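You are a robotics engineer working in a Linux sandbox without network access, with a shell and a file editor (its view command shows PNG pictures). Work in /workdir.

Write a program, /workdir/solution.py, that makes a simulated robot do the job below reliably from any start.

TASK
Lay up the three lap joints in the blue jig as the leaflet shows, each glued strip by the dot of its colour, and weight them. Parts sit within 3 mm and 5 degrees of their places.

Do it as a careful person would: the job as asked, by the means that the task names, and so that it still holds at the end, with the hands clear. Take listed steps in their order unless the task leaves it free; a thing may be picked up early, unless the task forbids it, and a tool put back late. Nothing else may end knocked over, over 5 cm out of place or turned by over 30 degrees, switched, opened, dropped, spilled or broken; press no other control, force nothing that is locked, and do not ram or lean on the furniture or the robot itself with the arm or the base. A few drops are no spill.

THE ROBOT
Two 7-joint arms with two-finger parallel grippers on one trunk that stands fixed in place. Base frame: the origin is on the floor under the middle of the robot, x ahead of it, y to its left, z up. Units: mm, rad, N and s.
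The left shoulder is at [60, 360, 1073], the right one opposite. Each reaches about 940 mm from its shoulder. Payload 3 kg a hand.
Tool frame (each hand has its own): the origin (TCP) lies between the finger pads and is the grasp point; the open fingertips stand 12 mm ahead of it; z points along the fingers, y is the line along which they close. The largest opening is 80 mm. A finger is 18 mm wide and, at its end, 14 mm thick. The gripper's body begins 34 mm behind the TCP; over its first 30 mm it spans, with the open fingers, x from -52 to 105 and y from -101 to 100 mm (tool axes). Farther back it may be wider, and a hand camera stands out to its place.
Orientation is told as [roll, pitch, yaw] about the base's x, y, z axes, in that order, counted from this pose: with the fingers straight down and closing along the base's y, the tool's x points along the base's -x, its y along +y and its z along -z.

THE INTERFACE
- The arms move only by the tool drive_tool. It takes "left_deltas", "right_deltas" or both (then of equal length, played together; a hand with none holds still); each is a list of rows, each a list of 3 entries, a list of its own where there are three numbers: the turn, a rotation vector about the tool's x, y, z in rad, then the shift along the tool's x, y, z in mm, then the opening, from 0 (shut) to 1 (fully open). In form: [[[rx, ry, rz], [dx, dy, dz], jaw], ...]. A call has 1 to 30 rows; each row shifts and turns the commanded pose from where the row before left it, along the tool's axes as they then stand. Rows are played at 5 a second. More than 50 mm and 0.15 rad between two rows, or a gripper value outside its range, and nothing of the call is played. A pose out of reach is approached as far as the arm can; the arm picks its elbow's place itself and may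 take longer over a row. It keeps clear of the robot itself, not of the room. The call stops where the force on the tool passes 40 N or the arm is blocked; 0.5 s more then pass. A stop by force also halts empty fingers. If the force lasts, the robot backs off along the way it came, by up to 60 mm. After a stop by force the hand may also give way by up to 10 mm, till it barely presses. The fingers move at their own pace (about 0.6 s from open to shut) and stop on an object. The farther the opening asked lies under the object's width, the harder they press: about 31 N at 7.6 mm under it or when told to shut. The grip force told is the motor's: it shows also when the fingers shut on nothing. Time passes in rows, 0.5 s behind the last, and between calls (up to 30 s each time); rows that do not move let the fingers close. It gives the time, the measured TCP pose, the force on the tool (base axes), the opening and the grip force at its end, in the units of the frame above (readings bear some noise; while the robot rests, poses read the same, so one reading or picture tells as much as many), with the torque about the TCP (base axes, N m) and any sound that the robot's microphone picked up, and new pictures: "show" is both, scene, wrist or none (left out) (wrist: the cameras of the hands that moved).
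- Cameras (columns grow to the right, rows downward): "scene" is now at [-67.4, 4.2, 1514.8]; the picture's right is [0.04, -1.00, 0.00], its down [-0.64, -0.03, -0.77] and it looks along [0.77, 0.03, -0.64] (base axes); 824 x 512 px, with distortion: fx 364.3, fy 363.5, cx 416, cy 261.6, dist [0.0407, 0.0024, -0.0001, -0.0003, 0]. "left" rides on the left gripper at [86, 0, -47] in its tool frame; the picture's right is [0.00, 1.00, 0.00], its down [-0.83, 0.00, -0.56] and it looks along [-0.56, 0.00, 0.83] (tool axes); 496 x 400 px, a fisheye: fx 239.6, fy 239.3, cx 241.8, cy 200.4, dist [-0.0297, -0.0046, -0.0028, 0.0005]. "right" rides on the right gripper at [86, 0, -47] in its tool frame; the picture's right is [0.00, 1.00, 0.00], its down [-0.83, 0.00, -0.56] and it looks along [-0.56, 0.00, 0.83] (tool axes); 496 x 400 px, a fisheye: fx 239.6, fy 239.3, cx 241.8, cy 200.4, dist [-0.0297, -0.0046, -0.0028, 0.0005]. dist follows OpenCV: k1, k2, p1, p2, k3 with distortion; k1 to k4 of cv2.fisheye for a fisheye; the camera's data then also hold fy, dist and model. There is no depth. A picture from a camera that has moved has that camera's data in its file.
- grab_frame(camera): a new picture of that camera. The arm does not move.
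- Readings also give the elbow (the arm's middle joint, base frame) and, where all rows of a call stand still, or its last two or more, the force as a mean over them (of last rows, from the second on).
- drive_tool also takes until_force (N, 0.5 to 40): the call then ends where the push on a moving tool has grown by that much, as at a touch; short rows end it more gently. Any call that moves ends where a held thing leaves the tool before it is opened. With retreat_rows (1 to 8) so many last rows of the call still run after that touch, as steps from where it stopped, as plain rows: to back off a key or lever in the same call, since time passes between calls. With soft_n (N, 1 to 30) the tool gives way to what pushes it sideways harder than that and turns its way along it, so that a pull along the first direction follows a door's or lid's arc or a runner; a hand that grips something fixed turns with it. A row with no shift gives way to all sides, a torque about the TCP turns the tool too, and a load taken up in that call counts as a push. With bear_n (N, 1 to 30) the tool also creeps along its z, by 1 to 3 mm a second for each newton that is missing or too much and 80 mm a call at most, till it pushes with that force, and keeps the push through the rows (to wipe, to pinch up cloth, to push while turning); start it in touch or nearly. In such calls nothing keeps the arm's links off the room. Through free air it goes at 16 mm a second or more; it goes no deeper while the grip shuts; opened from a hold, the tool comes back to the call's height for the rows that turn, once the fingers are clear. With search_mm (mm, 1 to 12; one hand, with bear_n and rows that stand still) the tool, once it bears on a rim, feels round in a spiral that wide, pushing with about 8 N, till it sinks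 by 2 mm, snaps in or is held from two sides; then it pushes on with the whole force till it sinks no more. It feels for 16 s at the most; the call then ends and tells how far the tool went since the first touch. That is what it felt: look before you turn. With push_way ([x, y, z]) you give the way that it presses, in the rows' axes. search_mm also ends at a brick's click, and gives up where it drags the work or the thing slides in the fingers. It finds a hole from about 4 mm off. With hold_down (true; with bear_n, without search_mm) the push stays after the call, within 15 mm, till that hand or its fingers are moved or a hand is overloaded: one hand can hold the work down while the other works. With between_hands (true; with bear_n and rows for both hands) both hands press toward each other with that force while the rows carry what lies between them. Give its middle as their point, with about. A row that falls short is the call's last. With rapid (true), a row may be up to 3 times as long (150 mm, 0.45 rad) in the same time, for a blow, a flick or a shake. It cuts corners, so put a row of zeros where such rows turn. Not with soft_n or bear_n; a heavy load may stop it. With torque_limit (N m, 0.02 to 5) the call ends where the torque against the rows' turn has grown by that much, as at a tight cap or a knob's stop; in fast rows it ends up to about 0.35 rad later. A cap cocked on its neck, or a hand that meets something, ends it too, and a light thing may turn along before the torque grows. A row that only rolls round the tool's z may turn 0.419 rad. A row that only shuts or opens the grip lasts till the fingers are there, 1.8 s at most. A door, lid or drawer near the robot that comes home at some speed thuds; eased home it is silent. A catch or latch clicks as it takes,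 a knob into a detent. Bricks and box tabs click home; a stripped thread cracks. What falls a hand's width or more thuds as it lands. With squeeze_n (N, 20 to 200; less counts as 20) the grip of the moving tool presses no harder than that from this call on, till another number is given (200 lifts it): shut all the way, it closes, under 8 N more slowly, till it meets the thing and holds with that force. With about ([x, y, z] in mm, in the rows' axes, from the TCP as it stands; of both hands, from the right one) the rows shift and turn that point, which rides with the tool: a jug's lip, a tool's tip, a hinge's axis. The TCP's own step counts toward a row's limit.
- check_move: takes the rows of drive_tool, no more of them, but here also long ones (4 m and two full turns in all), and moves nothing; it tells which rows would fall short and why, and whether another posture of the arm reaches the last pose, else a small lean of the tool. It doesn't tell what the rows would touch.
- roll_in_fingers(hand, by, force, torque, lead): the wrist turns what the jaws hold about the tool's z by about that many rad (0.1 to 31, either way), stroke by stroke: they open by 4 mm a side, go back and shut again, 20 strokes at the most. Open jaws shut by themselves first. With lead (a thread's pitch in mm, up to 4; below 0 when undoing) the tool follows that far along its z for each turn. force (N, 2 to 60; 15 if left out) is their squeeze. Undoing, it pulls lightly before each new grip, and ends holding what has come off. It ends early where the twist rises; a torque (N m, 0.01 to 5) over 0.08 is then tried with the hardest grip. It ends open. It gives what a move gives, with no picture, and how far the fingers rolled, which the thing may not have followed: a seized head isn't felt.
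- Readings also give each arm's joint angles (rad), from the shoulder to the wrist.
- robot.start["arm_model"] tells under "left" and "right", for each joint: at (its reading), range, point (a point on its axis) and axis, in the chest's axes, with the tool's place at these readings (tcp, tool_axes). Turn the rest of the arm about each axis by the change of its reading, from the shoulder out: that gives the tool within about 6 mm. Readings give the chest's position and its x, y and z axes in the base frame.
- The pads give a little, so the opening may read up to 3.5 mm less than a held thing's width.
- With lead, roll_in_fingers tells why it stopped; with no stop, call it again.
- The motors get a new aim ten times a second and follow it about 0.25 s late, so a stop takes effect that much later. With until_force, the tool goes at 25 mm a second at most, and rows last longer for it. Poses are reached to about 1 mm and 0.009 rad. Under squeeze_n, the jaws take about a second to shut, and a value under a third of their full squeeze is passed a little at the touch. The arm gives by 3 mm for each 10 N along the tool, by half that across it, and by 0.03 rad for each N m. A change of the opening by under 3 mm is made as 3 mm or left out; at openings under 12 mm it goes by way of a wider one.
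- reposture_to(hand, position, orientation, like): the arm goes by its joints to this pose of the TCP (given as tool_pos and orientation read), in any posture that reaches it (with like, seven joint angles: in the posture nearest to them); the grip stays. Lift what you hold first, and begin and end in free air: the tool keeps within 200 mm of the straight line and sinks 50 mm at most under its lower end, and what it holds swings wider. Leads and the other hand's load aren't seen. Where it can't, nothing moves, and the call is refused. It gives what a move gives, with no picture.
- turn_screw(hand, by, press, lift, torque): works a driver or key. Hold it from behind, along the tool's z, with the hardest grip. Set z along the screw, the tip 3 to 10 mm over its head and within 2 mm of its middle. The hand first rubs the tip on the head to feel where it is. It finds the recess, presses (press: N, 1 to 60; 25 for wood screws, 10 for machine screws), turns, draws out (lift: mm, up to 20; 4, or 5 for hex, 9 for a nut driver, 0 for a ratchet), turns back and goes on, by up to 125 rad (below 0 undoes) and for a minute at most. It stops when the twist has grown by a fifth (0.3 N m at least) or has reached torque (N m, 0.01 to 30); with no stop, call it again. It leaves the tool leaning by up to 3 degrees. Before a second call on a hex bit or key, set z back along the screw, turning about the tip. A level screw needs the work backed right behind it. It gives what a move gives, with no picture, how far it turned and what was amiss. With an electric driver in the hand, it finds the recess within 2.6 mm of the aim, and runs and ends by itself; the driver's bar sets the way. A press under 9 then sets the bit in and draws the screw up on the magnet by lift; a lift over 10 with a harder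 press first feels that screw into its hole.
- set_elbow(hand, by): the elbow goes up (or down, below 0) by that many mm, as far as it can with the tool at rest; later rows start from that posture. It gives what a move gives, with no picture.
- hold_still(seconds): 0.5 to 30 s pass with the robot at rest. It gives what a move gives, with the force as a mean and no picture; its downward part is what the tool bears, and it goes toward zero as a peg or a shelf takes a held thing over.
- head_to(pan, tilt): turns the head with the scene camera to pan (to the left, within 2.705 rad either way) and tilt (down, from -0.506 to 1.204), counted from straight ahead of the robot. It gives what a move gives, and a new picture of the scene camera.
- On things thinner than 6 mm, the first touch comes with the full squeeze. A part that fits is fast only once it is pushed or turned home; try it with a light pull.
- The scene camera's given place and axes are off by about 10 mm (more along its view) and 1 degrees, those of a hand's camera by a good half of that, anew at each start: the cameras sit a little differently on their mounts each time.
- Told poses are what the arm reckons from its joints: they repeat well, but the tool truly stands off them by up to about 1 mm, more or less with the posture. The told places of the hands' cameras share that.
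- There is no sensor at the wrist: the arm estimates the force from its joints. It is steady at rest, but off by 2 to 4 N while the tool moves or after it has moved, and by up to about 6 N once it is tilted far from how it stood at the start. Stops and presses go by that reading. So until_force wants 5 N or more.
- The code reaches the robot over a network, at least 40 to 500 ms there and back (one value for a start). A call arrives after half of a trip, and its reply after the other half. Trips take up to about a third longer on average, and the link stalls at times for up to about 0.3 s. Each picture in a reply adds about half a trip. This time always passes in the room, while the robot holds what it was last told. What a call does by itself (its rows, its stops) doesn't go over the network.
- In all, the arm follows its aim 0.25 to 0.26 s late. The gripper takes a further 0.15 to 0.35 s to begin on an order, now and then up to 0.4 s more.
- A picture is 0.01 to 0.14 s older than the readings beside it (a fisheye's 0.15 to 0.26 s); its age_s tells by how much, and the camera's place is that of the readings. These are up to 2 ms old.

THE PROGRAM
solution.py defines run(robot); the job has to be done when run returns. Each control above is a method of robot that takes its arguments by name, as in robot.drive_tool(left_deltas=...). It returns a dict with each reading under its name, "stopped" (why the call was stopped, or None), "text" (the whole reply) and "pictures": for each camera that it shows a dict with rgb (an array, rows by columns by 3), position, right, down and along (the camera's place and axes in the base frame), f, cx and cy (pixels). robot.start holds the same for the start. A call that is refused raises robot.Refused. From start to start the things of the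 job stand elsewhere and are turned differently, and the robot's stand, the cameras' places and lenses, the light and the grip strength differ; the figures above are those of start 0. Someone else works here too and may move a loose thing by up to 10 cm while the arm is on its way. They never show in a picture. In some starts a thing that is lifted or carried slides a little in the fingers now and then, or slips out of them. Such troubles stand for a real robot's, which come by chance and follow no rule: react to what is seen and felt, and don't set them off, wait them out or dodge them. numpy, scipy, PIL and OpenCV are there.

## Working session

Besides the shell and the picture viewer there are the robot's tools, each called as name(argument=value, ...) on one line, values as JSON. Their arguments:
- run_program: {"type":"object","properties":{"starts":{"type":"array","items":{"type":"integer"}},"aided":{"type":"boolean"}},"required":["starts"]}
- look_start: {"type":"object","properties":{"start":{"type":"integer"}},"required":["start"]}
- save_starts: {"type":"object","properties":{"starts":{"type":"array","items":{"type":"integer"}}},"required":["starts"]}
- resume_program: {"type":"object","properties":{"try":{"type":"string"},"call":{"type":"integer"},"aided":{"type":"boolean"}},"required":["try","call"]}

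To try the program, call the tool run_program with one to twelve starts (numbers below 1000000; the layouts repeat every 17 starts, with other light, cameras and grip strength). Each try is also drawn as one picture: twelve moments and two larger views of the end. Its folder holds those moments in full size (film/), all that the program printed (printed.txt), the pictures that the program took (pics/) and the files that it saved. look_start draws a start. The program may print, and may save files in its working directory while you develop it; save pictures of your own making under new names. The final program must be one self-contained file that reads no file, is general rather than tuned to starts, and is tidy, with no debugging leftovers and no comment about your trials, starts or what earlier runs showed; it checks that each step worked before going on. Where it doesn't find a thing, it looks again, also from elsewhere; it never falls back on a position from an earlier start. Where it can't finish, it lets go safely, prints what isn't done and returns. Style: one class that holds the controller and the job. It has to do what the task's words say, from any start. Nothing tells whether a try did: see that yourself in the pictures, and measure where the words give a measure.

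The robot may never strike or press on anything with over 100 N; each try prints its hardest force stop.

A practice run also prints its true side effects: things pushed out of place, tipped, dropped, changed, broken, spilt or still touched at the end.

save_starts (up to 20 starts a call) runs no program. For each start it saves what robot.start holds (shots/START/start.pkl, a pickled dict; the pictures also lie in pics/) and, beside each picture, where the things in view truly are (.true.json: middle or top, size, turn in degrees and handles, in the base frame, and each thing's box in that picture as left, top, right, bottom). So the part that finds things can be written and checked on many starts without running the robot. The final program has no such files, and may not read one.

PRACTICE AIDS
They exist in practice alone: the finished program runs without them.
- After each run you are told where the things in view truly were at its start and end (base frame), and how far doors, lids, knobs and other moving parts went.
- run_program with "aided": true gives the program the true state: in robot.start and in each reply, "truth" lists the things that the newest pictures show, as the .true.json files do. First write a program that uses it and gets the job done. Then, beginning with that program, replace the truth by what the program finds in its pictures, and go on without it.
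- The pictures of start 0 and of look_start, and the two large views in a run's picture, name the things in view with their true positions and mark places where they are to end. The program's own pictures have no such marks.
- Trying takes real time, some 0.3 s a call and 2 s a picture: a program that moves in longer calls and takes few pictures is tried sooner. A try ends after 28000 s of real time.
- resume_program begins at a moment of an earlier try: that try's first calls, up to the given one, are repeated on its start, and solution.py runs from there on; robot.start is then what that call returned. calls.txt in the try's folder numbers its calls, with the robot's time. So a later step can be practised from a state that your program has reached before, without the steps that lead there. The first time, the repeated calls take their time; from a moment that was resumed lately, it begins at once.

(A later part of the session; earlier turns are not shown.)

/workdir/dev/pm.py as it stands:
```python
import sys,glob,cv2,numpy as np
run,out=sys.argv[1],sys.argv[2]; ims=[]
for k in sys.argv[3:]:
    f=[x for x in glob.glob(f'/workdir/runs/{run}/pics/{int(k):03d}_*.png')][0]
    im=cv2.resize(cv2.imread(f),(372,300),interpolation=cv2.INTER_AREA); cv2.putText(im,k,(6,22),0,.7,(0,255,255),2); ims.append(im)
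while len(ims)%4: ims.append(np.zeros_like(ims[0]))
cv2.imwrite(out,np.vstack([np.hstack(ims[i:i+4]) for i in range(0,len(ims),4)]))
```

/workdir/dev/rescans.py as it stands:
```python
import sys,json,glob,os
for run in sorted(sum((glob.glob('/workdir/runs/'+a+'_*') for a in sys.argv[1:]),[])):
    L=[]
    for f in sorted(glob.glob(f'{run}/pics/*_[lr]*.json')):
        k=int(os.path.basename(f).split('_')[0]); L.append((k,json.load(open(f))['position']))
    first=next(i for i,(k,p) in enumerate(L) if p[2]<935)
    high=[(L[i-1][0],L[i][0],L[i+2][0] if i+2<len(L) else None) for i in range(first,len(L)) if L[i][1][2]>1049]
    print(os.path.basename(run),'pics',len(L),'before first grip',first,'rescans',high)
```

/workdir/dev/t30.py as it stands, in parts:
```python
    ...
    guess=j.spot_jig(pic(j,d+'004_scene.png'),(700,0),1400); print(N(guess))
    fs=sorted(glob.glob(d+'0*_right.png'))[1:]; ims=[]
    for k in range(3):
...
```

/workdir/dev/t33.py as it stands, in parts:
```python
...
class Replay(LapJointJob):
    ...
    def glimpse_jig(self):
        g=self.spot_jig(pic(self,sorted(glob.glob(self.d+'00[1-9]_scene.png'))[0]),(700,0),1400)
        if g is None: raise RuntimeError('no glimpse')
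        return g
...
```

run_program(starts=[187,188,189,190,191,192,193,194,195,196,197,198])

```text
start 187: the program ran to its end; ended at 589 s after 329 calls; force stops 0; side effects: none; picture: runs/043_start187/film.png
truly, at the start (base frame, mm): bonding jig middle [710.0, 50.0, 864.0], turned -90.0 degrees; glued aluminium strip middle [789.0, 281.0, 847.0], turned -88.0 degrees; spacer disc middle [723.0, -200.0, 847.0], turned -98.0 degrees; plain aluminium strip middle [786.0, 401.0, 847.0], turned -88.0 degrees; plunger weight middle [789.0, -209.0, 873.0], turned -98.0 degrees; glued copper strip middle [670.0, 397.0, 847.0], turned -88.0 degrees; spacer disc middle [716.0, -254.0, 847.0], turned -98.0 degrees; plain copper strip middle [731.0, 279.0, 847.0], turned -88.0 degrees; plunger weight middle [781.0, -263.0, 873.0], turned -98.0 degrees; glued laminate strip middle [728.0, 399.0, 847.0], turned -88.0 degrees; spacer disc middle [708.0, -309.0, 847.0], turned -98.0 degrees; plain laminate strip middle [673.0, 277.0, 847.0], turned -88.0 degrees; plunger weight middle [773.0, -318.0, 873.0], turned -98.0 degrees; guide bar middle [656.0, -246.0, 851.0], turned -98.0 degrees; parts board middle [723.0, 339.0, 838.0], turned -88.0 degrees; parts board middle [712.0, -254.0, 853.0], turned -98.0 degrees
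truly, at the end (base frame, mm): bonding jig middle [710.0, 50.0, 864.0], turned -90.0 degrees; glued aluminium strip middle [660.0, 94.0, 855.0], turned -90.0 degrees; plain aluminium strip middle [660.0, 6.0, 858.0], turned -90.0 degrees; plunger weight middle [659.0, 49.0, 892.0], turned -111.0 degrees; glued copper strip middle [710.0, 94.0, 855.0], turned -90.0 degrees; plain copper strip middle [711.0, 6.0, 858.0], turned -90.0 degrees; plunger weight middle [710.0, 50.0, 892.0], turned -107.0 degrees; glued laminate strip middle [760.0, 94.0, 855.0], turned -90.0 degrees; spacer disc middle [760.0, -32.0, 855.0], turned -51.0 degrees; plain laminate strip middle [760.0, 6.0, 858.0], turned -90.0 degrees; plunger weight middle [758.0, 49.0, 892.0], turned -99.0 degrees; guide bar middle [710.0, 50.0, 885.0], turned -180.0 degrees; small dumbbell middle [675.0, -549.0, 875.0], turned -90.0 degrees; small dumbbell middle [675.0, -603.0, 875.0], turned -90.0 degrees; small dumbbell middle [675.0, -657.0, 875.0], turned -90.0 degrees; ageing tube middle [754.0, -549.0, 888.0], turned -90.0 degrees
truly, parts that move: second island drawer slides from 0 (shut) to 360 (open) mm: 0 at the start, 0 to 0 on the way, 0 at the end
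The three lap joints are laid up and weighted.

start 188: the program ran to its end; ended at 612 s after 300 calls; force stops 0; side effects: none; picture: runs/043_start188/film.png
truly, at the start (base frame, mm): bonding jig middle [710.0, 0.0, 864.0], turned -90.0 degrees; glued aluminium strip middle [771.0, 260.0, 847.0], turned -82.0 degrees; spacer disc middle [737.0, -214.0, 847.0], turned -91.0 degrees; plain aluminium strip middle [754.0, 379.0, 847.0], turned -82.0 degrees; plunger weight middle [803.0, -215.0, 873.0], turned -91.0 degrees; glued copper strip middle [640.0, 363.0, 847.0], turned -82.0 degrees; spacer disc middle [736.0, -269.0, 847.0], turned -91.0 degrees; plain copper strip middle [714.0, 252.0, 847.0], turned -82.0 degrees; plunger weight middle [802.0, -270.0, 873.0], turned -91.0 degrees; glued laminate strip middle [697.0, 371.0, 847.0], turned -82.0 degrees; spacer disc middle [735.0, -324.0, 847.0], turned -91.0 degrees; plain laminate strip middle [656.0, 244.0, 847.0], turned -82.0 degrees; plunger weight middle [801.0, -325.0, 873.0], turned -91.0 degrees; guide bar middle [676.0, -268.0, 851.0], turned -91.0 degrees; parts board middle [732.0, -269.0, 853.0], turned -91.0 degrees; parts board middle [699.0, 311.0, 838.0], turned -82.0 degrees
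truly, at the end (base frame, mm): bonding jig middle [651.0, 17.0, 864.0], turned -92.0 degrees; glued aluminium strip middle [603.0, 63.0, 855.0], turned -92.0 degrees; plain aluminium strip middle [599.0, -24.0, 858.0], turned -92.0 degrees; plunger weight middle [700.0, 14.0, 892.0], turned -81.0 degrees; glued copper strip middle [653.0, 61.0, 855.0], turned -92.0 degrees; plain copper strip middle [649.0, -27.0, 858.0], turned -92.0 degrees; plunger weight middle [650.0, 16.0, 892.0], turned -106.0 degrees; glued laminate strip middle [703.0, 59.0, 855.0], turned -92.0 degrees; plain laminate strip middle [699.0, -29.0, 858.0], turned -92.0 degrees; plunger weight middle [600.0, 18.0, 892.0], turned -99.0 degrees; guide bar middle [650.0, 17.0, 885.0], turned 178.0 degrees; small dumbbell middle [675.0, -599.0, 875.0], turned -90.0 degrees; small dumbbell middle [675.0, -653.0, 875.0], turned -90.0 degrees; small dumbbell middle [675.0, -707.0, 875.0], turned -90.0 degrees; ageing tube middle [754.0, -599.0, 888.0], turned -90.0 degrees; parts board middle [699.0, 311.0, 838.0], turned -82.0 degrees
truly, parts that move: second island drawer slides from 0 (shut) to 360 (open) mm: 0 at the start, 0 to 0 on the way, 0 at the end
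The three lap joints are laid up and weighted.

start 189: the program ran to its end; ended at 582 s after 296 calls; force stops 0; side effects: none; picture: runs/043_start189/film.png
truly, at the start (base frame, mm): bonding jig middle [704.0, -164.0, 864.0], turned -172.0 degrees; glued aluminium strip middle [763.0, 86.0, 847.0], turned -92.0 degrees; spacer disc middle [699.0, -373.0, 847.0], turned -83.0 degrees; plain aluminium strip middle [766.0, 206.0, 847.0], turned -92.0 degrees; plunger weight middle [765.0, -364.0, 873.0], turned -83.0 degrees; glued copper strip middle [651.0, 209.0, 847.0], turned -92.0 degrees; spacer disc middle [706.0, -427.0, 847.0], turned -83.0 degrees; plain copper strip middle [705.0, 88.0, 847.0], turned -92.0 degrees; plunger weight middle [772.0, -419.0, 873.0], turned -83.0 degrees; glued laminate strip middle [709.0, 207.0, 847.0], turned -92.0 degrees; spacer disc middle [713.0, -482.0, 847.0], turned -83.0 degrees; plain laminate strip middle [647.0, 89.0, 847.0], turned -92.0 degrees; plunger weight middle [779.0, -474.0, 873.0], turned -83.0 degrees; guide bar middle [647.0, -435.0, 851.0], turned -83.0 degrees; parts board middle [702.0, -428.0, 853.0], turned -83.0 degrees; parts board middle [701.0, 148.0, 838.0], turned -92.0 degrees
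truly, at the end (base frame, mm): bonding jig middle [704.0, -164.0, 864.0], turned -172.0 degrees; glued aluminium strip middle [741.0, -109.0, 855.0], turned -172.0 degrees; spacer disc middle [623.0, -175.0, 855.0], turned -39.0 degrees; plain aluminium strip middle [654.0, -121.0, 858.0], turned -173.0 degrees; plunger weight middle [710.0, -215.0, 892.0], turned -74.0 degrees; glued copper strip middle [747.0, -158.0, 855.0], turned -173.0 degrees; spacer disc middle [617.0, -126.0, 855.0], turned -81.0 degrees; plain copper strip middle [661.0, -170.0, 858.0], turned -173.0 degrees; plunger weight middle [703.0, -165.0, 892.0], turned -69.0 degrees; glued laminate strip middle [754.0, -207.0, 855.0], turned -173.0 degrees; spacer disc middle [631.0, -224.0, 855.0], turned -118.0 degrees; plain laminate strip middle [667.0, -220.0, 858.0], turned -172.0 degrees; plunger weight middle [697.0, -115.0, 892.0], turned -51.0 degrees; guide bar middle [704.0, -165.0, 885.0], turned 98.0 degrees; parts board middle [703.0, -428.0, 853.0], turned -83.0 degrees; small dumbbell middle [675.0, -749.0, 875.0], turned -90.0 degrees
truly, parts that move: second island drawer slides from 0 (shut) to 360 (open) mm: 0 at the start, 0 to 0 on the way, 0 at the end
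The three lap joints are laid up and weighted.

start 190: the program ran to its end; ended at 677 s after 345 calls; force stops 0; side effects: none; picture: runs/043_start190/film.png
truly, at the start (base frame, mm): bonding jig middle [710.0, -150.0, 864.0], turned -90.0 degrees; glued aluminium strip middle [764.0, 78.0, 847.0], turned -94.0 degrees; spacer disc middle [739.0, -409.0, 847.0], turned -102.0 degrees; plain aluminium strip middle [772.0, 198.0, 847.0], turned -94.0 degrees; plunger weight middle [804.0, -423.0, 873.0], turned -102.0 degrees; glued copper strip middle [656.0, 205.0, 847.0], turned -94.0 degrees; spacer disc middle [727.0, -463.0, 847.0], turned -102.0 degrees; plain copper strip middle [706.0, 82.0, 847.0], turned -94.0 degrees; plunger weight middle [792.0, -477.0, 873.0], turned -102.0 degrees; glued laminate strip middle [714.0, 202.0, 847.0], turned -94.0 degrees; spacer disc middle [716.0, -517.0, 847.0], turned -102.0 degrees; plain laminate strip middle [648.0, 86.0, 847.0], turned -94.0 degrees; plunger weight middle [780.0, -531.0, 873.0], turned -102.0 degrees; guide bar middle [669.0, -450.0, 851.0], turned -102.0 degrees; parts board middle [704.0, 142.0, 838.0], turned -94.0 degrees; small dumbbell middle [675.0, -749.0, 875.0], turned -90.0 degrees
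truly, at the end (base frame, mm): bonding jig middle [710.0, -150.0, 864.0], turned -90.0 degrees; glued aluminium strip middle [661.0, -106.0, 855.0], turned -90.0 degrees; plain aluminium strip middle [660.0, -193.0, 858.0], turned -90.0 degrees; plunger weight middle [659.0, -149.0, 892.0], turned -101.0 degrees; glued copper strip middle [711.0, -106.0, 855.0], turned -90.0 degrees; plain copper strip middle [710.0, -194.0, 858.0], turned -90.0 degrees; plunger weight middle [709.0, -150.0, 892.0], turned -94.0 degrees; glued laminate strip middle [760.0, -106.0, 855.0], turned -90.0 degrees; spacer disc middle [760.0, -232.0, 855.0], turned -42.0 degrees; plain laminate strip middle [760.0, -194.0, 858.0], turned -90.0 degrees; plunger weight middle [760.0, -151.0, 892.0], turned -72.0 degrees; guide bar middle [710.0, -150.0, 885.0], turned 180.0 degrees; parts board middle [724.0, -463.0, 853.0], turned -102.0 degrees; small dumbbell middle [675.0, -749.0, 875.0], turned -90.0 degrees
truly, parts that move: second island drawer slides from 0 (shut) to 360 (open) mm: 0 at the start, 0 to 0 on the way, 0 at the end
The three lap joints are laid up and weighted.

start 191: the program ran to its end; ended at 557 s after 292 calls; force stops 0; side effects: none; picture: runs/043_start191/film.png
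truly, at the start (base frame, mm): bonding jig middle [760.0, -100.0, 864.0], turned -90.0 degrees; glued aluminium strip middle [786.0, 119.0, 847.0], turned -88.0 degrees; spacer disc middle [765.0, -310.0, 847.0], turned -90.0 degrees; plain aluminium strip middle [782.0, 239.0, 847.0], turned -88.0 degrees; plunger weight middle [831.0, -310.0, 873.0], turned -90.0 degrees; glued copper strip middle [667.0, 235.0, 847.0], turned -88.0 degrees; spacer disc middle [764.0, -365.0, 847.0], turned -90.0 degrees; plain copper strip middle [728.0, 117.0, 847.0], turned -88.0 degrees; plunger weight middle [830.0, -365.0, 873.0], turned -90.0 degrees; glued laminate strip middle [724.0, 237.0, 847.0], turned -88.0 degrees; spacer disc middle [764.0, -420.0, 847.0], turned -90.0 degrees; plain laminate strip middle [670.0, 115.0, 847.0], turned -88.0 degrees; plunger weight middle [830.0, -420.0, 873.0], turned -90.0 degrees; guide bar middle [704.0, -365.0, 851.0], turned -90.0 degrees; parts board middle [760.0, -365.0, 853.0], turned -90.0 degrees; parts board middle [720.0, 177.0, 838.0], turned -88.0 degrees
truly, at the end (base frame, mm): bonding jig middle [760.0, -100.0, 864.0], turned -90.0 degrees; glued aluminium strip middle [710.0, -56.0, 855.0], turned -90.0 degrees; plain aluminium strip middle [709.0, -143.0, 858.0], turned -90.0 degrees; plunger weight middle [809.0, -101.0, 892.0], turned -96.0 degrees; glued copper strip middle [760.0, -56.0, 855.0], turned -90.0 degrees; plain copper strip middle [761.0, -144.0, 858.0], turned -90.0 degrees; plunger weight middle [759.0, -101.0, 892.0], turned -90.0 degrees; glued laminate strip middle [810.0, -56.0, 855.0], turned -90.0 degrees; plain laminate strip middle [810.0, -144.0, 858.0], turned -90.0 degrees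; plunger weight middle [709.0, -100.0, 892.0], turned -90.0 degrees; guide bar middle [759.0, -100.0, 885.0], turned 180.0 degrees; small dumbbell middle [725.0, -699.0, 875.0], turned -90.0 degrees
truly, parts that move: second island drawer slides from 0 (shut) to 360 (open) mm: 0 at the start, 0 to 0 on the way, 0 at the end
The three lap joints are laid up and weighted.

start 192: the program ran to its end; ended at 602 s after 292 calls; force stops 0; side effects: none; picture: runs/043_start192/film.png
truly, at the start (base frame, mm): bonding jig middle [760.0, 50.0, 864.0], turned -90.0 degrees; glued aluminium strip middle [803.0, 268.0, 847.0], turned -87.0 degrees; spacer disc middle [763.0, -143.0, 847.0], turned -91.0 degrees; plain aluminium strip middle [796.0, 388.0, 847.0], turned -87.0 degrees; plunger weight middle [829.0, -145.0, 873.0], turned -91.0 degrees; glued copper strip middle [680.0, 381.0, 847.0], turned -87.0 degrees; spacer disc middle [762.0, -198.0, 847.0], turned -91.0 degrees; plain copper strip middle [745.0, 265.0, 847.0], turned -87.0 degrees; plunger weight middle [828.0, -200.0, 873.0], turned -91.0 degrees; glued laminate strip middle [738.0, 385.0, 847.0], turned -87.0 degrees; spacer disc middle [761.0, -253.0, 847.0], turned -91.0 degrees; plain laminate strip middle [687.0, 261.0, 847.0], turned -87.0 degrees; plunger weight middle [826.0, -255.0, 873.0], turned -91.0 degrees; guide bar middle [702.0, -197.0, 851.0], turned -91.0 degrees; parts board middle [758.0, -198.0, 853.0], turned -91.0 degrees; small dumbbell middle [725.0, -549.0, 875.0], turned -90.0 degrees
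truly, at the end (base frame, mm): bonding jig middle [760.0, 50.0, 864.0], turned -90.0 degrees; glued aluminium strip middle [710.0, 94.0, 855.0], turned -90.0 degrees; plain aluminium strip middle [710.0, 7.0, 858.0], turned -90.0 degrees; plunger weight middle [810.0, 51.0, 892.0], turned -115.0 degrees; glued copper strip middle [760.0, 94.0, 855.0], turned -90.0 degrees; plain copper strip middle [760.0, 7.0, 858.0], turned -90.0 degrees; plunger weight middle [709.0, 49.0, 892.0], turned -98.0 degrees; glued laminate strip middle [810.0, 94.0, 855.0], turned -90.0 degrees; spacer disc middle [810.0, -31.0, 855.0], turned -49.0 degrees; plain laminate strip middle [811.0, 6.0, 858.0], turned -90.0 degrees; plunger weight middle [760.0, 50.0, 892.0], turned -92.0 degrees; guide bar middle [760.0, 50.0, 885.0], turned -180.0 degrees; small dumbbell middle [725.0, -549.0, 875.0], turned -90.0 degrees; small dumbbell middle [725.0, -603.0, 875.0], turned -90.0 degrees; small dumbbell middle [725.0, -657.0, 875.0], turned -90.0 degrees
truly, parts that move: second island drawer slides from 0 (shut) to 360 (open) mm: 0 at the start, 0 to 0 on the way, 0 at the end
The three lap joints are laid up and weighted.

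start 193: the program ran to its end; ended at 615 s after 291 calls; force stops 0; side effects: none; picture: runs/043_start193/film.png
truly, at the start (base frame, mm): bonding jig middle [710.0, -50.0, 864.0], turned -90.0 degrees; glued aluminium strip middle [743.0, 158.0, 847.0], turned -106.0 degrees; spacer disc middle [684.0, -306.0, 847.0], turned -89.0 degrees; plain aluminium strip middle [775.0, 273.0, 847.0], turned -106.0 degrees; plunger weight middle [750.0, -306.0, 873.0], turned -89.0 degrees; glued copper strip middle [664.0, 305.0, 847.0], turned -106.0 degrees; spacer disc middle [684.0, -361.0, 847.0], turned -89.0 degrees; plain copper strip middle [687.0, 174.0, 847.0], turned -106.0 degrees; plunger weight middle [750.0, -361.0, 873.0], turned -89.0 degrees; glued laminate strip middle [720.0, 289.0, 847.0], turned -106.0 degrees; spacer disc middle [685.0, -416.0, 847.0], turned -89.0 degrees; plain laminate strip middle [631.0, 189.0, 847.0], turned -106.0 degrees; plunger weight middle [751.0, -416.0, 873.0], turned -89.0 degrees; guide bar middle [624.0, -362.0, 851.0], turned -89.0 degrees; parts board middle [697.0, 233.0, 838.0], turned -106.0 degrees; parts board middle [680.0, -361.0, 853.0], turned -89.0 degrees
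truly, at the end (base frame, mm): bonding jig middle [710.0, -50.0, 864.0], turned -90.0 degrees; glued aluminium strip middle [660.0, -6.0, 855.0], turned -90.0 degrees; plain aluminium strip middle [660.0, -93.0, 858.0], turned -90.0 degrees; plunger weight middle [659.0, -51.0, 892.0], turned -95.0 degrees; glued copper strip middle [710.0, -6.0, 855.0], turned -90.0 degrees; plain copper strip middle [710.0, -94.0, 858.0], turned -89.0 degrees; plunger weight middle [710.0, -51.0, 892.0], turned -89.0 degrees; glued laminate strip middle [760.0, -6.0, 855.0], turned -90.0 degrees; plain laminate strip middle [760.0, -93.0, 858.0], turned -90.0 degrees; plunger weight middle [759.0, -51.0, 892.0], turned -65.0 degrees; guide bar middle [710.0, -51.0, 885.0], turned -180.0 degrees; small dumbbell middle [675.0, -649.0, 875.0], turned -90.0 degrees; parts board middle [680.0, -361.0, 853.0], turned -89.0 degrees; small dumbbell middle [675.0, -703.0, 875.0], turned -90.0 degrees; ageing tube middle [754.0, -649.0, 888.0], turned -90.0 degrees
truly, parts that move: second island drawer slides from 0 (shut) to 360 (open) mm: 0 at the start, 0 to 0 on the way, 0 at the end
The three lap joints are laid up and weighted.

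start 194: the program ran to its end; ended at 672 s after 320 calls; force stops 0; side effects: none; picture: runs/043_start194/film.png
truly, at the start (base frame, mm): bonding jig middle [710.0, 0.0, 864.0], turned -90.0 degrees; glued aluminium strip middle [767.0, 233.0, 847.0], turned -98.0 degrees; spacer disc middle [691.0, -235.0, 847.0], turned -95.0 degrees; plain aluminium strip middle [783.0, 351.0, 847.0], turned -98.0 degrees; plunger weight middle [757.0, -241.0, 873.0], turned -95.0 degrees; glued copper strip middle [668.0, 367.0, 847.0], turned -98.0 degrees; spacer disc middle [686.0, -290.0, 847.0], turned -95.0 degrees; plain copper strip middle [709.0, 241.0, 847.0], turned -98.0 degrees; plunger weight middle [752.0, -295.0, 873.0], turned -95.0 degrees; glued laminate strip middle [725.0, 359.0, 847.0], turned -98.0 degrees; spacer disc middle [682.0, -345.0, 847.0], turned -95.0 degrees; plain laminate strip middle [652.0, 248.0, 847.0], turned -98.0 degrees; plunger weight middle [747.0, -350.0, 873.0], turned -95.0 degrees; guide bar middle [626.0, -285.0, 851.0], turned -95.0 degrees; parts board middle [682.0, -290.0, 853.0], turned -95.0 degrees; parts board middle [711.0, 301.0, 838.0], turned -98.0 degrees
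truly, at the end (base frame, mm): bonding jig middle [710.0, 0.0, 864.0], turned -90.0 degrees; glued aluminium strip middle [660.0, 44.0, 855.0], turned -89.0 degrees; plain aluminium strip middle [660.0, -43.0, 858.0], turned -90.0 degrees; plunger weight middle [761.0, 0.0, 892.0], turned -69.0 degrees; glued copper strip middle [710.0, 44.0, 855.0], turned -90.0 degrees; plain copper strip middle [710.0, -44.0, 858.0], turned -90.0 degrees; plunger weight middle [661.0, 1.0, 892.0], turned -105.0 degrees; glued laminate strip middle [760.0, 44.0, 855.0], turned -90.0 degrees; spacer disc middle [760.0, -81.0, 855.0], turned -47.0 degrees; plain laminate strip middle [760.0, -44.0, 858.0], turned -90.0 degrees; plunger weight middle [710.0, 0.0, 892.0], turned -99.0 degrees; guide bar middle [710.0, 0.0, 885.0], turned 180.0 degrees; small dumbbell middle [675.0, -599.0, 875.0], turned -90.0 degrees; small dumbbell middle [675.0, -653.0, 875.0], turned -90.0 degrees; small dumbbell middle [675.0, -707.0, 875.0], turned -90.0 degrees; ageing tube middle [754.0, -599.0, 888.0], turned -90.0 degrees
truly, parts that move: second island drawer slides from 0 (shut) to 360 (open) mm: 0 at the start, 0 to 0 on the way, 0 at the end
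The three lap joints are laid up and weighted.

start 195: the program ran to its end; ended at 630 s after 287 calls; force stops 0; side effects: none; picture: runs/043_start195/film.png
truly, at the start (base frame, mm): bonding jig middle [710.0, -50.0, 864.0], turned -90.0 degrees; glued aluminium strip middle [752.0, 201.0, 847.0], turned -90.0 degrees; spacer disc middle [690.0, -296.0, 847.0], turned -83.0 degrees; plain aluminium strip middle [752.0, 321.0, 847.0], turned -90.0 degrees; plunger weight middle [755.0, -288.0, 873.0], turned -83.0 degrees; glued copper strip middle [636.0, 321.0, 847.0], turned -90.0 degrees; spacer disc middle [697.0, -351.0, 847.0], turned -83.0 degrees; plain copper strip middle [694.0, 201.0, 847.0], turned -90.0 degrees; plunger weight middle [762.0, -343.0, 873.0], turned -83.0 degrees; glued laminate strip middle [694.0, 321.0, 847.0], turned -90.0 degrees; spacer disc middle [703.0, -406.0, 847.0], turned -83.0 degrees; plain laminate strip middle [636.0, 201.0, 847.0], turned -90.0 degrees; plunger weight middle [769.0, -397.0, 873.0], turned -83.0 degrees; guide bar middle [637.0, -358.0, 851.0], turned -83.0 degrees; parts board middle [688.0, 261.0, 838.0], turned -90.0 degrees; parts board middle [693.0, -351.0, 853.0], turned -83.0 degrees
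truly, at the end (base frame, mm): bonding jig middle [710.0, -50.0, 864.0], turned -90.0 degrees; glued aluminium strip middle [660.0, -6.0, 855.0], turned -90.0 degrees; plain aluminium strip middle [660.0, -94.0, 858.0], turned -90.0 degrees; plunger weight middle [709.0, -51.0, 892.0], turned -89.0 degrees; glued copper strip middle [710.0, -6.0, 855.0], turned -90.0 degrees; plain copper strip middle [710.0, -93.0, 858.0], turned -90.0 degrees; plunger weight middle [659.0, -51.0, 892.0], turned -89.0 degrees; glued laminate strip middle [760.0, -6.0, 855.0], turned -90.0 degrees; spacer disc middle [760.0, -131.0, 855.0], turned -47.0 degrees; plain laminate strip middle [760.0, -94.0, 858.0], turned -90.0 degrees; plunger weight middle [759.0, -51.0, 892.0], turned -65.0 degrees; guide bar middle [710.0, -50.0, 885.0], turned 0.0 degrees; small dumbbell middle [675.0, -649.0, 875.0], turned -90.0 degrees; small dumbbell middle [675.0, -703.0, 875.0], turned -90.0 degrees; parts board middle [692.0, -351.0, 853.0], turned -83.0 degrees; ageing tube middle [754.0, -649.0, 888.0], turned -90.0 degrees
truly, parts that move: second island drawer slides from 0 (shut) to 360 (open) mm: 0 at the start, 0 to 0 on the way, 0 at the end
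The three lap joints are laid up and weighted.

start 196: the program ran to its end; ended at 637 s after 287 calls; force stops 0; side effects: none; picture: runs/043_start196/film.png
truly, at the start (base frame, mm): bonding jig middle [710.0, -100.0, 864.0], turned -90.0 degrees; glued aluminium strip middle [779.0, 161.0, 847.0], turned -83.0 degrees; spacer disc middle [740.0, -342.0, 847.0], turned -93.0 degrees; plain aluminium strip middle [763.0, 280.0, 847.0], turned -83.0 degrees; plunger weight middle [806.0, -346.0, 873.0], turned -93.0 degrees; glued copper strip middle [648.0, 265.0, 847.0], turned -83.0 degrees; spacer disc middle [737.0, -397.0, 847.0], turned -93.0 degrees; plain copper strip middle [721.0, 153.0, 847.0], turned -83.0 degrees; plunger weight middle [803.0, -401.0, 873.0], turned -93.0 degrees; glued laminate strip middle [705.0, 272.0, 847.0], turned -83.0 degrees; spacer disc middle [734.0, -452.0, 847.0], turned -93.0 degrees; plain laminate strip middle [663.0, 146.0, 847.0], turned -83.0 degrees; plunger weight middle [800.0, -456.0, 873.0], turned -93.0 degrees; guide bar middle [677.0, -394.0, 851.0], turned -93.0 degrees; parts board middle [707.0, 212.0, 838.0], turned -83.0 degrees; parts board middle [733.0, -397.0, 853.0], turned -93.0 degrees
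truly, at the end (base frame, mm): bonding jig middle [710.0, -100.0, 864.0], turned -90.0 degrees; glued aluminium strip middle [660.0, -56.0, 855.0], turned -90.0 degrees; plain aluminium strip middle [660.0, -144.0, 858.0], turned -90.0 degrees; plunger weight middle [660.0, -101.0, 892.0], turned -99.0 degrees; glued copper strip middle [709.0, -56.0, 855.0], turned -90.0 degrees; plain copper strip middle [710.0, -144.0, 858.0], turned -90.0 degrees; plunger weight middle [759.0, -101.0, 892.0], turned -68.0 degrees; glued laminate strip middle [760.0, -56.0, 855.0], turned -90.0 degrees; plain laminate strip middle [760.0, -144.0, 858.0], turned -90.0 degrees; plunger weight middle [709.0, -101.0, 892.0], turned -87.0 degrees; guide bar middle [710.0, -101.0, 885.0], turned -180.0 degrees; small dumbbell middle [675.0, -699.0, 875.0], turned -90.0 degrees; parts board middle [733.0, -397.0, 853.0], turned -93.0 degrees; small dumbbell middle [675.0, -753.0, 875.0], turned -90.0 degrees
truly, parts that move: second island drawer slides from 0 (shut) to 360 (open) mm: 0 at the start, 0 to 0 on the way, 0 at the end
The three lap joints are laid up and weighted.

start 197: the program ran to its end; ended at 541 s after 284 calls; force stops 0; side effects: none; picture: runs/043_start197/film.png
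truly, at the start (base frame, mm): bonding jig middle [760.0, 50.0, 864.0], turned -90.0 degrees; glued aluminium strip middle [820.0, 298.0, 847.0], turned -94.0 degrees; spacer disc middle [746.0, -182.0, 847.0], turned -69.0 degrees; plain aluminium strip middle [828.0, 417.0, 847.0], turned -94.0 degrees; plunger weight middle [808.0, -158.0, 873.0], turned -69.0 degrees; glued copper strip middle [713.0, 426.0, 847.0], turned -94.0 degrees; spacer disc middle [766.0, -233.0, 847.0], turned -69.0 degrees; plain copper strip middle [762.0, 302.0, 847.0], turned -94.0 degrees; plunger weight middle [827.0, -210.0, 873.0], turned -69.0 degrees; glued laminate strip middle [771.0, 422.0, 847.0], turned -94.0 degrees; spacer disc middle [785.0, -285.0, 847.0], turned -69.0 degrees; plain laminate strip middle [704.0, 306.0, 847.0], turned -94.0 degrees; plunger weight middle [847.0, -261.0, 873.0], turned -69.0 degrees; guide bar middle [710.0, -255.0, 851.0], turned -69.0 degrees; parts board middle [762.0, -235.0, 853.0], turned -69.0 degrees; small dumbbell middle [725.0, -549.0, 875.0], turned -90.0 degrees
truly, at the end (base frame, mm): bonding jig middle [760.0, 50.0, 864.0], turned -90.0 degrees; glued aluminium strip middle [710.0, 94.0, 855.0], turned -90.0 degrees; plain aluminium strip middle [710.0, 7.0, 858.0], turned -90.0 degrees; plunger weight middle [710.0, 49.0, 892.0], turned -87.0 degrees; glued copper strip middle [760.0, 94.0, 855.0], turned -90.0 degrees; plain copper strip middle [760.0, 7.0, 858.0], turned -90.0 degrees; plunger weight middle [811.0, 50.0, 892.0], turned -124.0 degrees; glued laminate strip middle [810.0, 94.0, 855.0], turned -90.0 degrees; spacer disc middle [810.0, -32.0, 855.0], turned -40.0 degrees; plain laminate strip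 middle [810.0, 6.0, 858.0], turned -90.0 degrees; plunger weight middle [761.0, 51.0, 892.0], turned -69.0 degrees; guide bar middle [760.0, 50.0, 885.0], turned 0.0 degrees; small dumbbell middle [725.0, -549.0, 875.0], turned -90.0 degrees; small dumbbell middle [725.0, -603.0, 875.0], turned -90.0 degrees; small dumbbell middle [725.0, -657.0, 875.0], turned -90.0 degrees
truly, parts that move: second island drawer slides from 0 (shut) to 360 (open) mm: 0 at the start, 0 to 0 on the way, 0 at the end
The three lap joints are laid up and weighted.

start 198: the program ran to its end; ended at 529 s after 288 calls; force stops 0; side effects: none; picture: runs/043_start198/film.png
truly, at the start (base frame, mm): bonding jig middle [710.0, 50.0, 864.0], turned -90.0 degrees; glued aluminium strip middle [745.0, 301.0, 847.0], turned -98.0 degrees; spacer disc middle [693.0, -168.0, 847.0], turned -85.0 degrees; plain aluminium strip middle [762.0, 420.0, 847.0], turned -98.0 degrees; plunger weight middle [759.0, -163.0, 873.0], turned -85.0 degrees; glued copper strip middle [647.0, 436.0, 847.0], turned -98.0 degrees; spacer disc middle [697.0, -223.0, 847.0], turned -85.0 degrees; plain copper strip middle [687.0, 309.0, 847.0], turned -98.0 degrees; plunger weight middle [763.0, -218.0, 873.0], turned -85.0 degrees; glued laminate strip middle [704.0, 428.0, 847.0], turned -98.0 degrees; spacer disc middle [702.0, -278.0, 847.0], turned -85.0 degrees; plain laminate strip middle [630.0, 317.0, 847.0], turned -98.0 degrees; plunger weight middle [768.0, -272.0, 873.0], turned -85.0 degrees; guide bar middle [638.0, -228.0, 851.0], turned -85.0 degrees; parts board middle [693.0, -223.0, 853.0], turned -85.0 degrees; small dumbbell middle [675.0, -549.0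, 875.0], turned -90.0 degrees
truly, at the end (base frame, mm): bonding jig middle [710.0, 50.0, 864.0], turned -90.0 degrees; glued aluminium strip middle [660.0, 93.0, 855.0], turned -90.0 degrees; plain aluminium strip middle [660.0, 6.0, 858.0], turned -90.0 degrees; plunger weight middle [759.0, 50.0, 892.0], turned -97.0 degrees; glued copper strip middle [710.0, 94.0, 855.0], turned -90.0 degrees; plain copper strip middle [710.0, 7.0, 858.0], turned -90.0 degrees; plunger weight middle [659.0, 49.0, 892.0], turned -91.0 degrees; glued laminate strip middle [760.0, 94.0, 855.0], turned -90.0 degrees; spacer disc middle [760.0, -32.0, 855.0], turned -49.0 degrees; plain laminate strip middle [761.0, 7.0, 858.0], turned -90.0 degrees; plunger weight middle [709.0, 50.0, 892.0], turned -97.0 degrees; guide bar middle [709.0, 50.0, 885.0], turned -180.0 degrees; small dumbbell middle [675.0, -549.0, 875.0], turned -90.0 degrees; small dumbbell middle [675.0, -603.0, 875.0], turned -90.0 degrees; small dumbbell middle [675.0, -657.0, 875.0], turned -90.0 degrees; parts board middle [690.0, 370.0, 838.0], turned -98.0 degrees
truly, parts that move: second island drawer slides from 0 (shut) to 360 (open) mm: 0 at the start, 0 to 0 on the way, 0 at the end
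The three lap joints are laid up and weighted.
```

```bash
cd /workdir && python dev/rescans.py 043; for s in 187 188 190 194; do echo $s; ls runs/043_start$s/pics | grep png | sed 's/_left.png/l/;s/_right.png/r/;s/_scene.png/s/' | tr '\n' ' '; echo; done
```

```text
043_start187 pics 116 before first grip 15 rescans [(93, 105, 110), (292, 302, 307)]
043_start188 pics 111 before first grip 23 rescans []
043_start189 pics 106 before first grip 22 rescans []
043_start190 pics 126 before first grip 15 rescans [(317, 327, 331)]
043_start191 pics 106 before first grip 23 rescans []
043_start192 pics 107 before first grip 15 rescans []
043_start193 pics 106 before first grip 17 rescans []
043_start194 pics 111 before first grip 15 rescans [(245, 256, 261), (286, 296, 300)]
043_start195 pics 104 before first grip 15 rescans []
043_start196 pics 104 before first grip 15 rescans []
043_start197 pics 102 before first grip 15 rescans []
043_start198 pics 105 before first grip 15 rescans []
187
000l 000r 000s 004s 006r 009r 012r 015r 017r 020r 024l 027l 030l 033l 036l 038l 042l 045l 053l 055l 057l 059l 062l 066l 068l 071l 078l 080l 082l 084l 088l 090l 093l 105l 108l 110l 114l 116l 123l 125l 127l 130l 133l 139r 141r 148r 150r 152r 155r 158r 160r 163r 169r 171r 174r 177r 179r 181r 188r 190r 192r 196r 201l 203l 210l 212l 214l 216l 220l 222l 224l 231l 233l 235l 237l 240l 242l 244l 251l 253l 255l 257l 259l 263l 268r 270r 277r 279r 281r 283r 286r 290r 292r 302r 305r 307r 310r 312r 319r 321r 323r 326r 328r 330r 337r 339r 341r 343r 345r 348r 351r 353r 359r 361r 363r 365r 368r 372r 
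188
000l 000r 000s 004s 006r 009r 012r 015r 018r 021r 024r 027r 029r 032r 036l 039l 043l 046l 048l 051l 055l 057l 060l 063l 067l 070l 077l 079l 081l 084l 087l 089l 092l 099l 101l 103l 106l 109l 111l 114l 120l 123l 125l 127l 131l 137r 139r 146r 148r 150r 153r 156r 158r 165r 167r 169r 172r 175r 177r 183r 185r 188r 190r 193r 199l 201l 208l 210l 212l 214l 217l 219l 222l 228l 230l 232l 234l 238l 240l 242l 249l 251l 253l 255l 258l 264r 266r 272r 274r 276r 279r 282r 285r 287r 293r 296r 298r 300r 303r 305r 307r 314r 316r 318r 321r 323r 326r 332r 334r 336r 338r 342r 345r 
190
000l 000r 000s 004s 006r 009r 012r 015r 018r 021r 025l 028l 032l 035l 037l 040l 044l 047l 055l 057l 059l 062l 065l 068l 070l 077l 080l 082l 084l 088l 090l 093l 100l 102l 104l 106l 110l 116r 118r 125r 128r 130r 133r 136r 138r 145r 147r 149r 151r 154r 157r 159r 166r 168r 170r 173r 177r 179r 186r 188r 190r 192r 195r 198r 200r 206r 208r 211r 213r 215r 218r 224l 226l 233l 235l 237l 239l 241l 244l 250r 252r 258r 261r 263r 265r 268r 271r 273r 280r 282r 284r 286r 290r 292r 294r 300r 302r 304r 307r 309r 311r 313r 317r 327r 329r 331r 334r 336r 343r 345r 347r 349r 352r 355r 357r 363r 365r 367r 369r 371r 374r 376r 378r 380r 382r 384r 387r 390r 
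194
000l 000r 000s 004s 006r 009r 013r 016r 018r 021r 025l 028l 031l 034l 036l 039l 044l 046l 054l 056l 058l 061l 064l 067l 069l 077l 079l 081l 084l 087l 089l 092l 099l 101l 103l 106l 109l 115r 117r 124r 127r 129r 132r 135r 137r 144r 146r 148r 151r 154r 156r 162r 165r 167r 170r 174r 176r 182r 185r 187r 189r 192r 198l 200l 207l 209l 211l 213l 216l 218l 221l 227l 229l 231l 234l 237l 242r 245r 256r 258r 261r 264r 266r 273r 275r 277r 280r 283r 286r 296r 298r 300r 304r 306r 312r 315r 317r 319r 322r 324r 326r 333r 335r 337r 339r 342r 344r 346r 353r 355r 357r 360r 363r 
```

View /workdir/runs/043_start188/film.png

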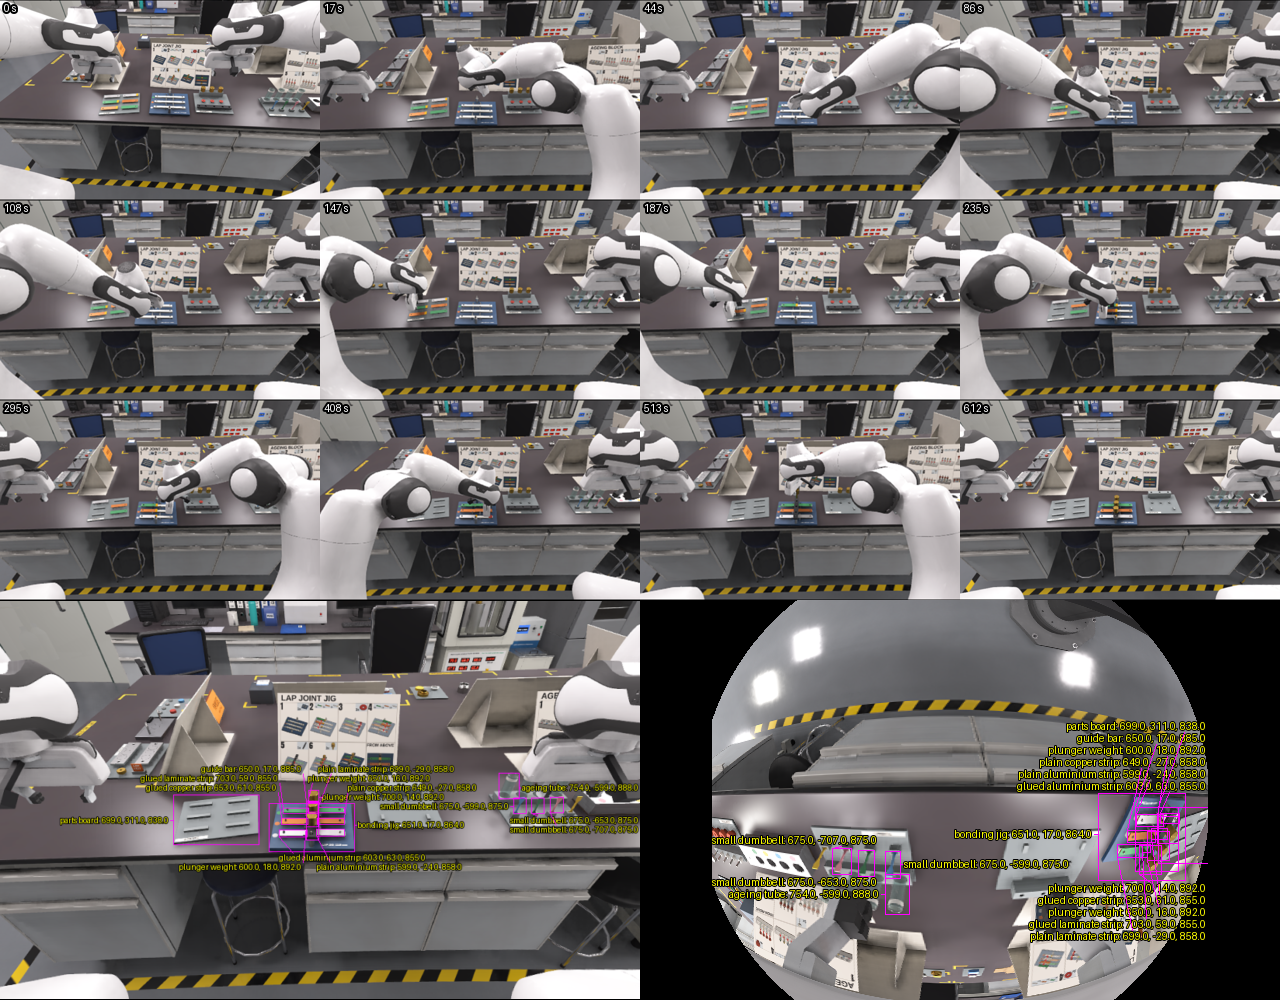

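```bash
cd /workdir && python dev/pm.py 043_start187 /tmp/a.png 93 108 292 305 && python dev/pm.py 043_start190 /tmp/b.png 300 313 317 329 && python dev/pm.py 043_start194 /tmp/c.png 245 258 286 298 && python -c "
import cv2,numpy as np
cv2.imwrite('/tmp/a.png',np.vstack([cv2.imread(f'/tmp/{k}.png') for k in 'abc']))"; cmp solution.py dev/final_v5.py && cmp solution.py runs/043_start198/solution.py && echo same
```

```text
same
```

View /tmp/a.png

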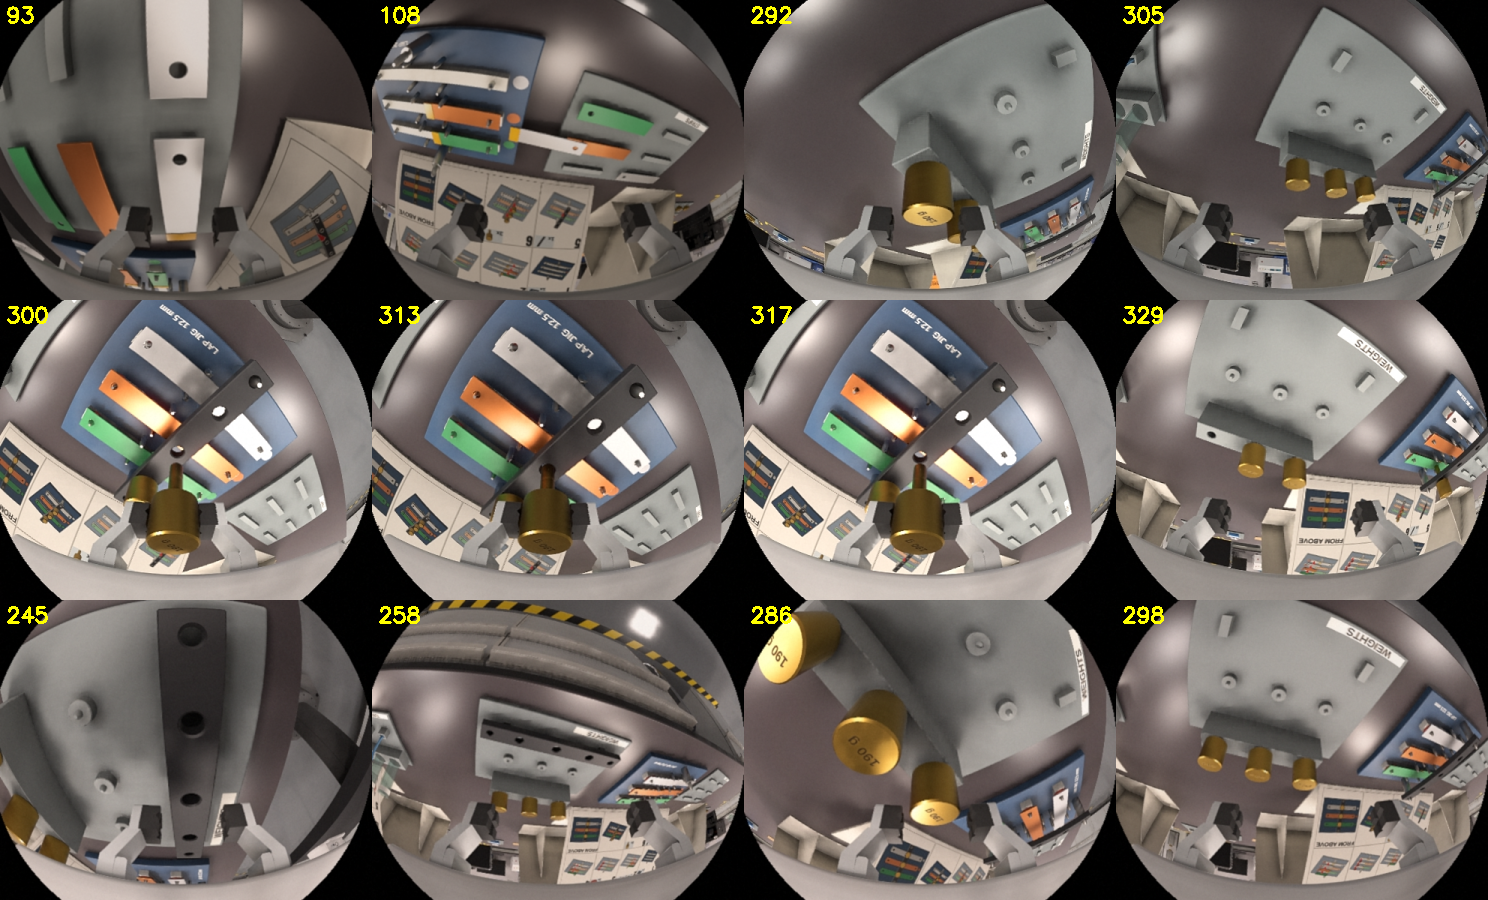

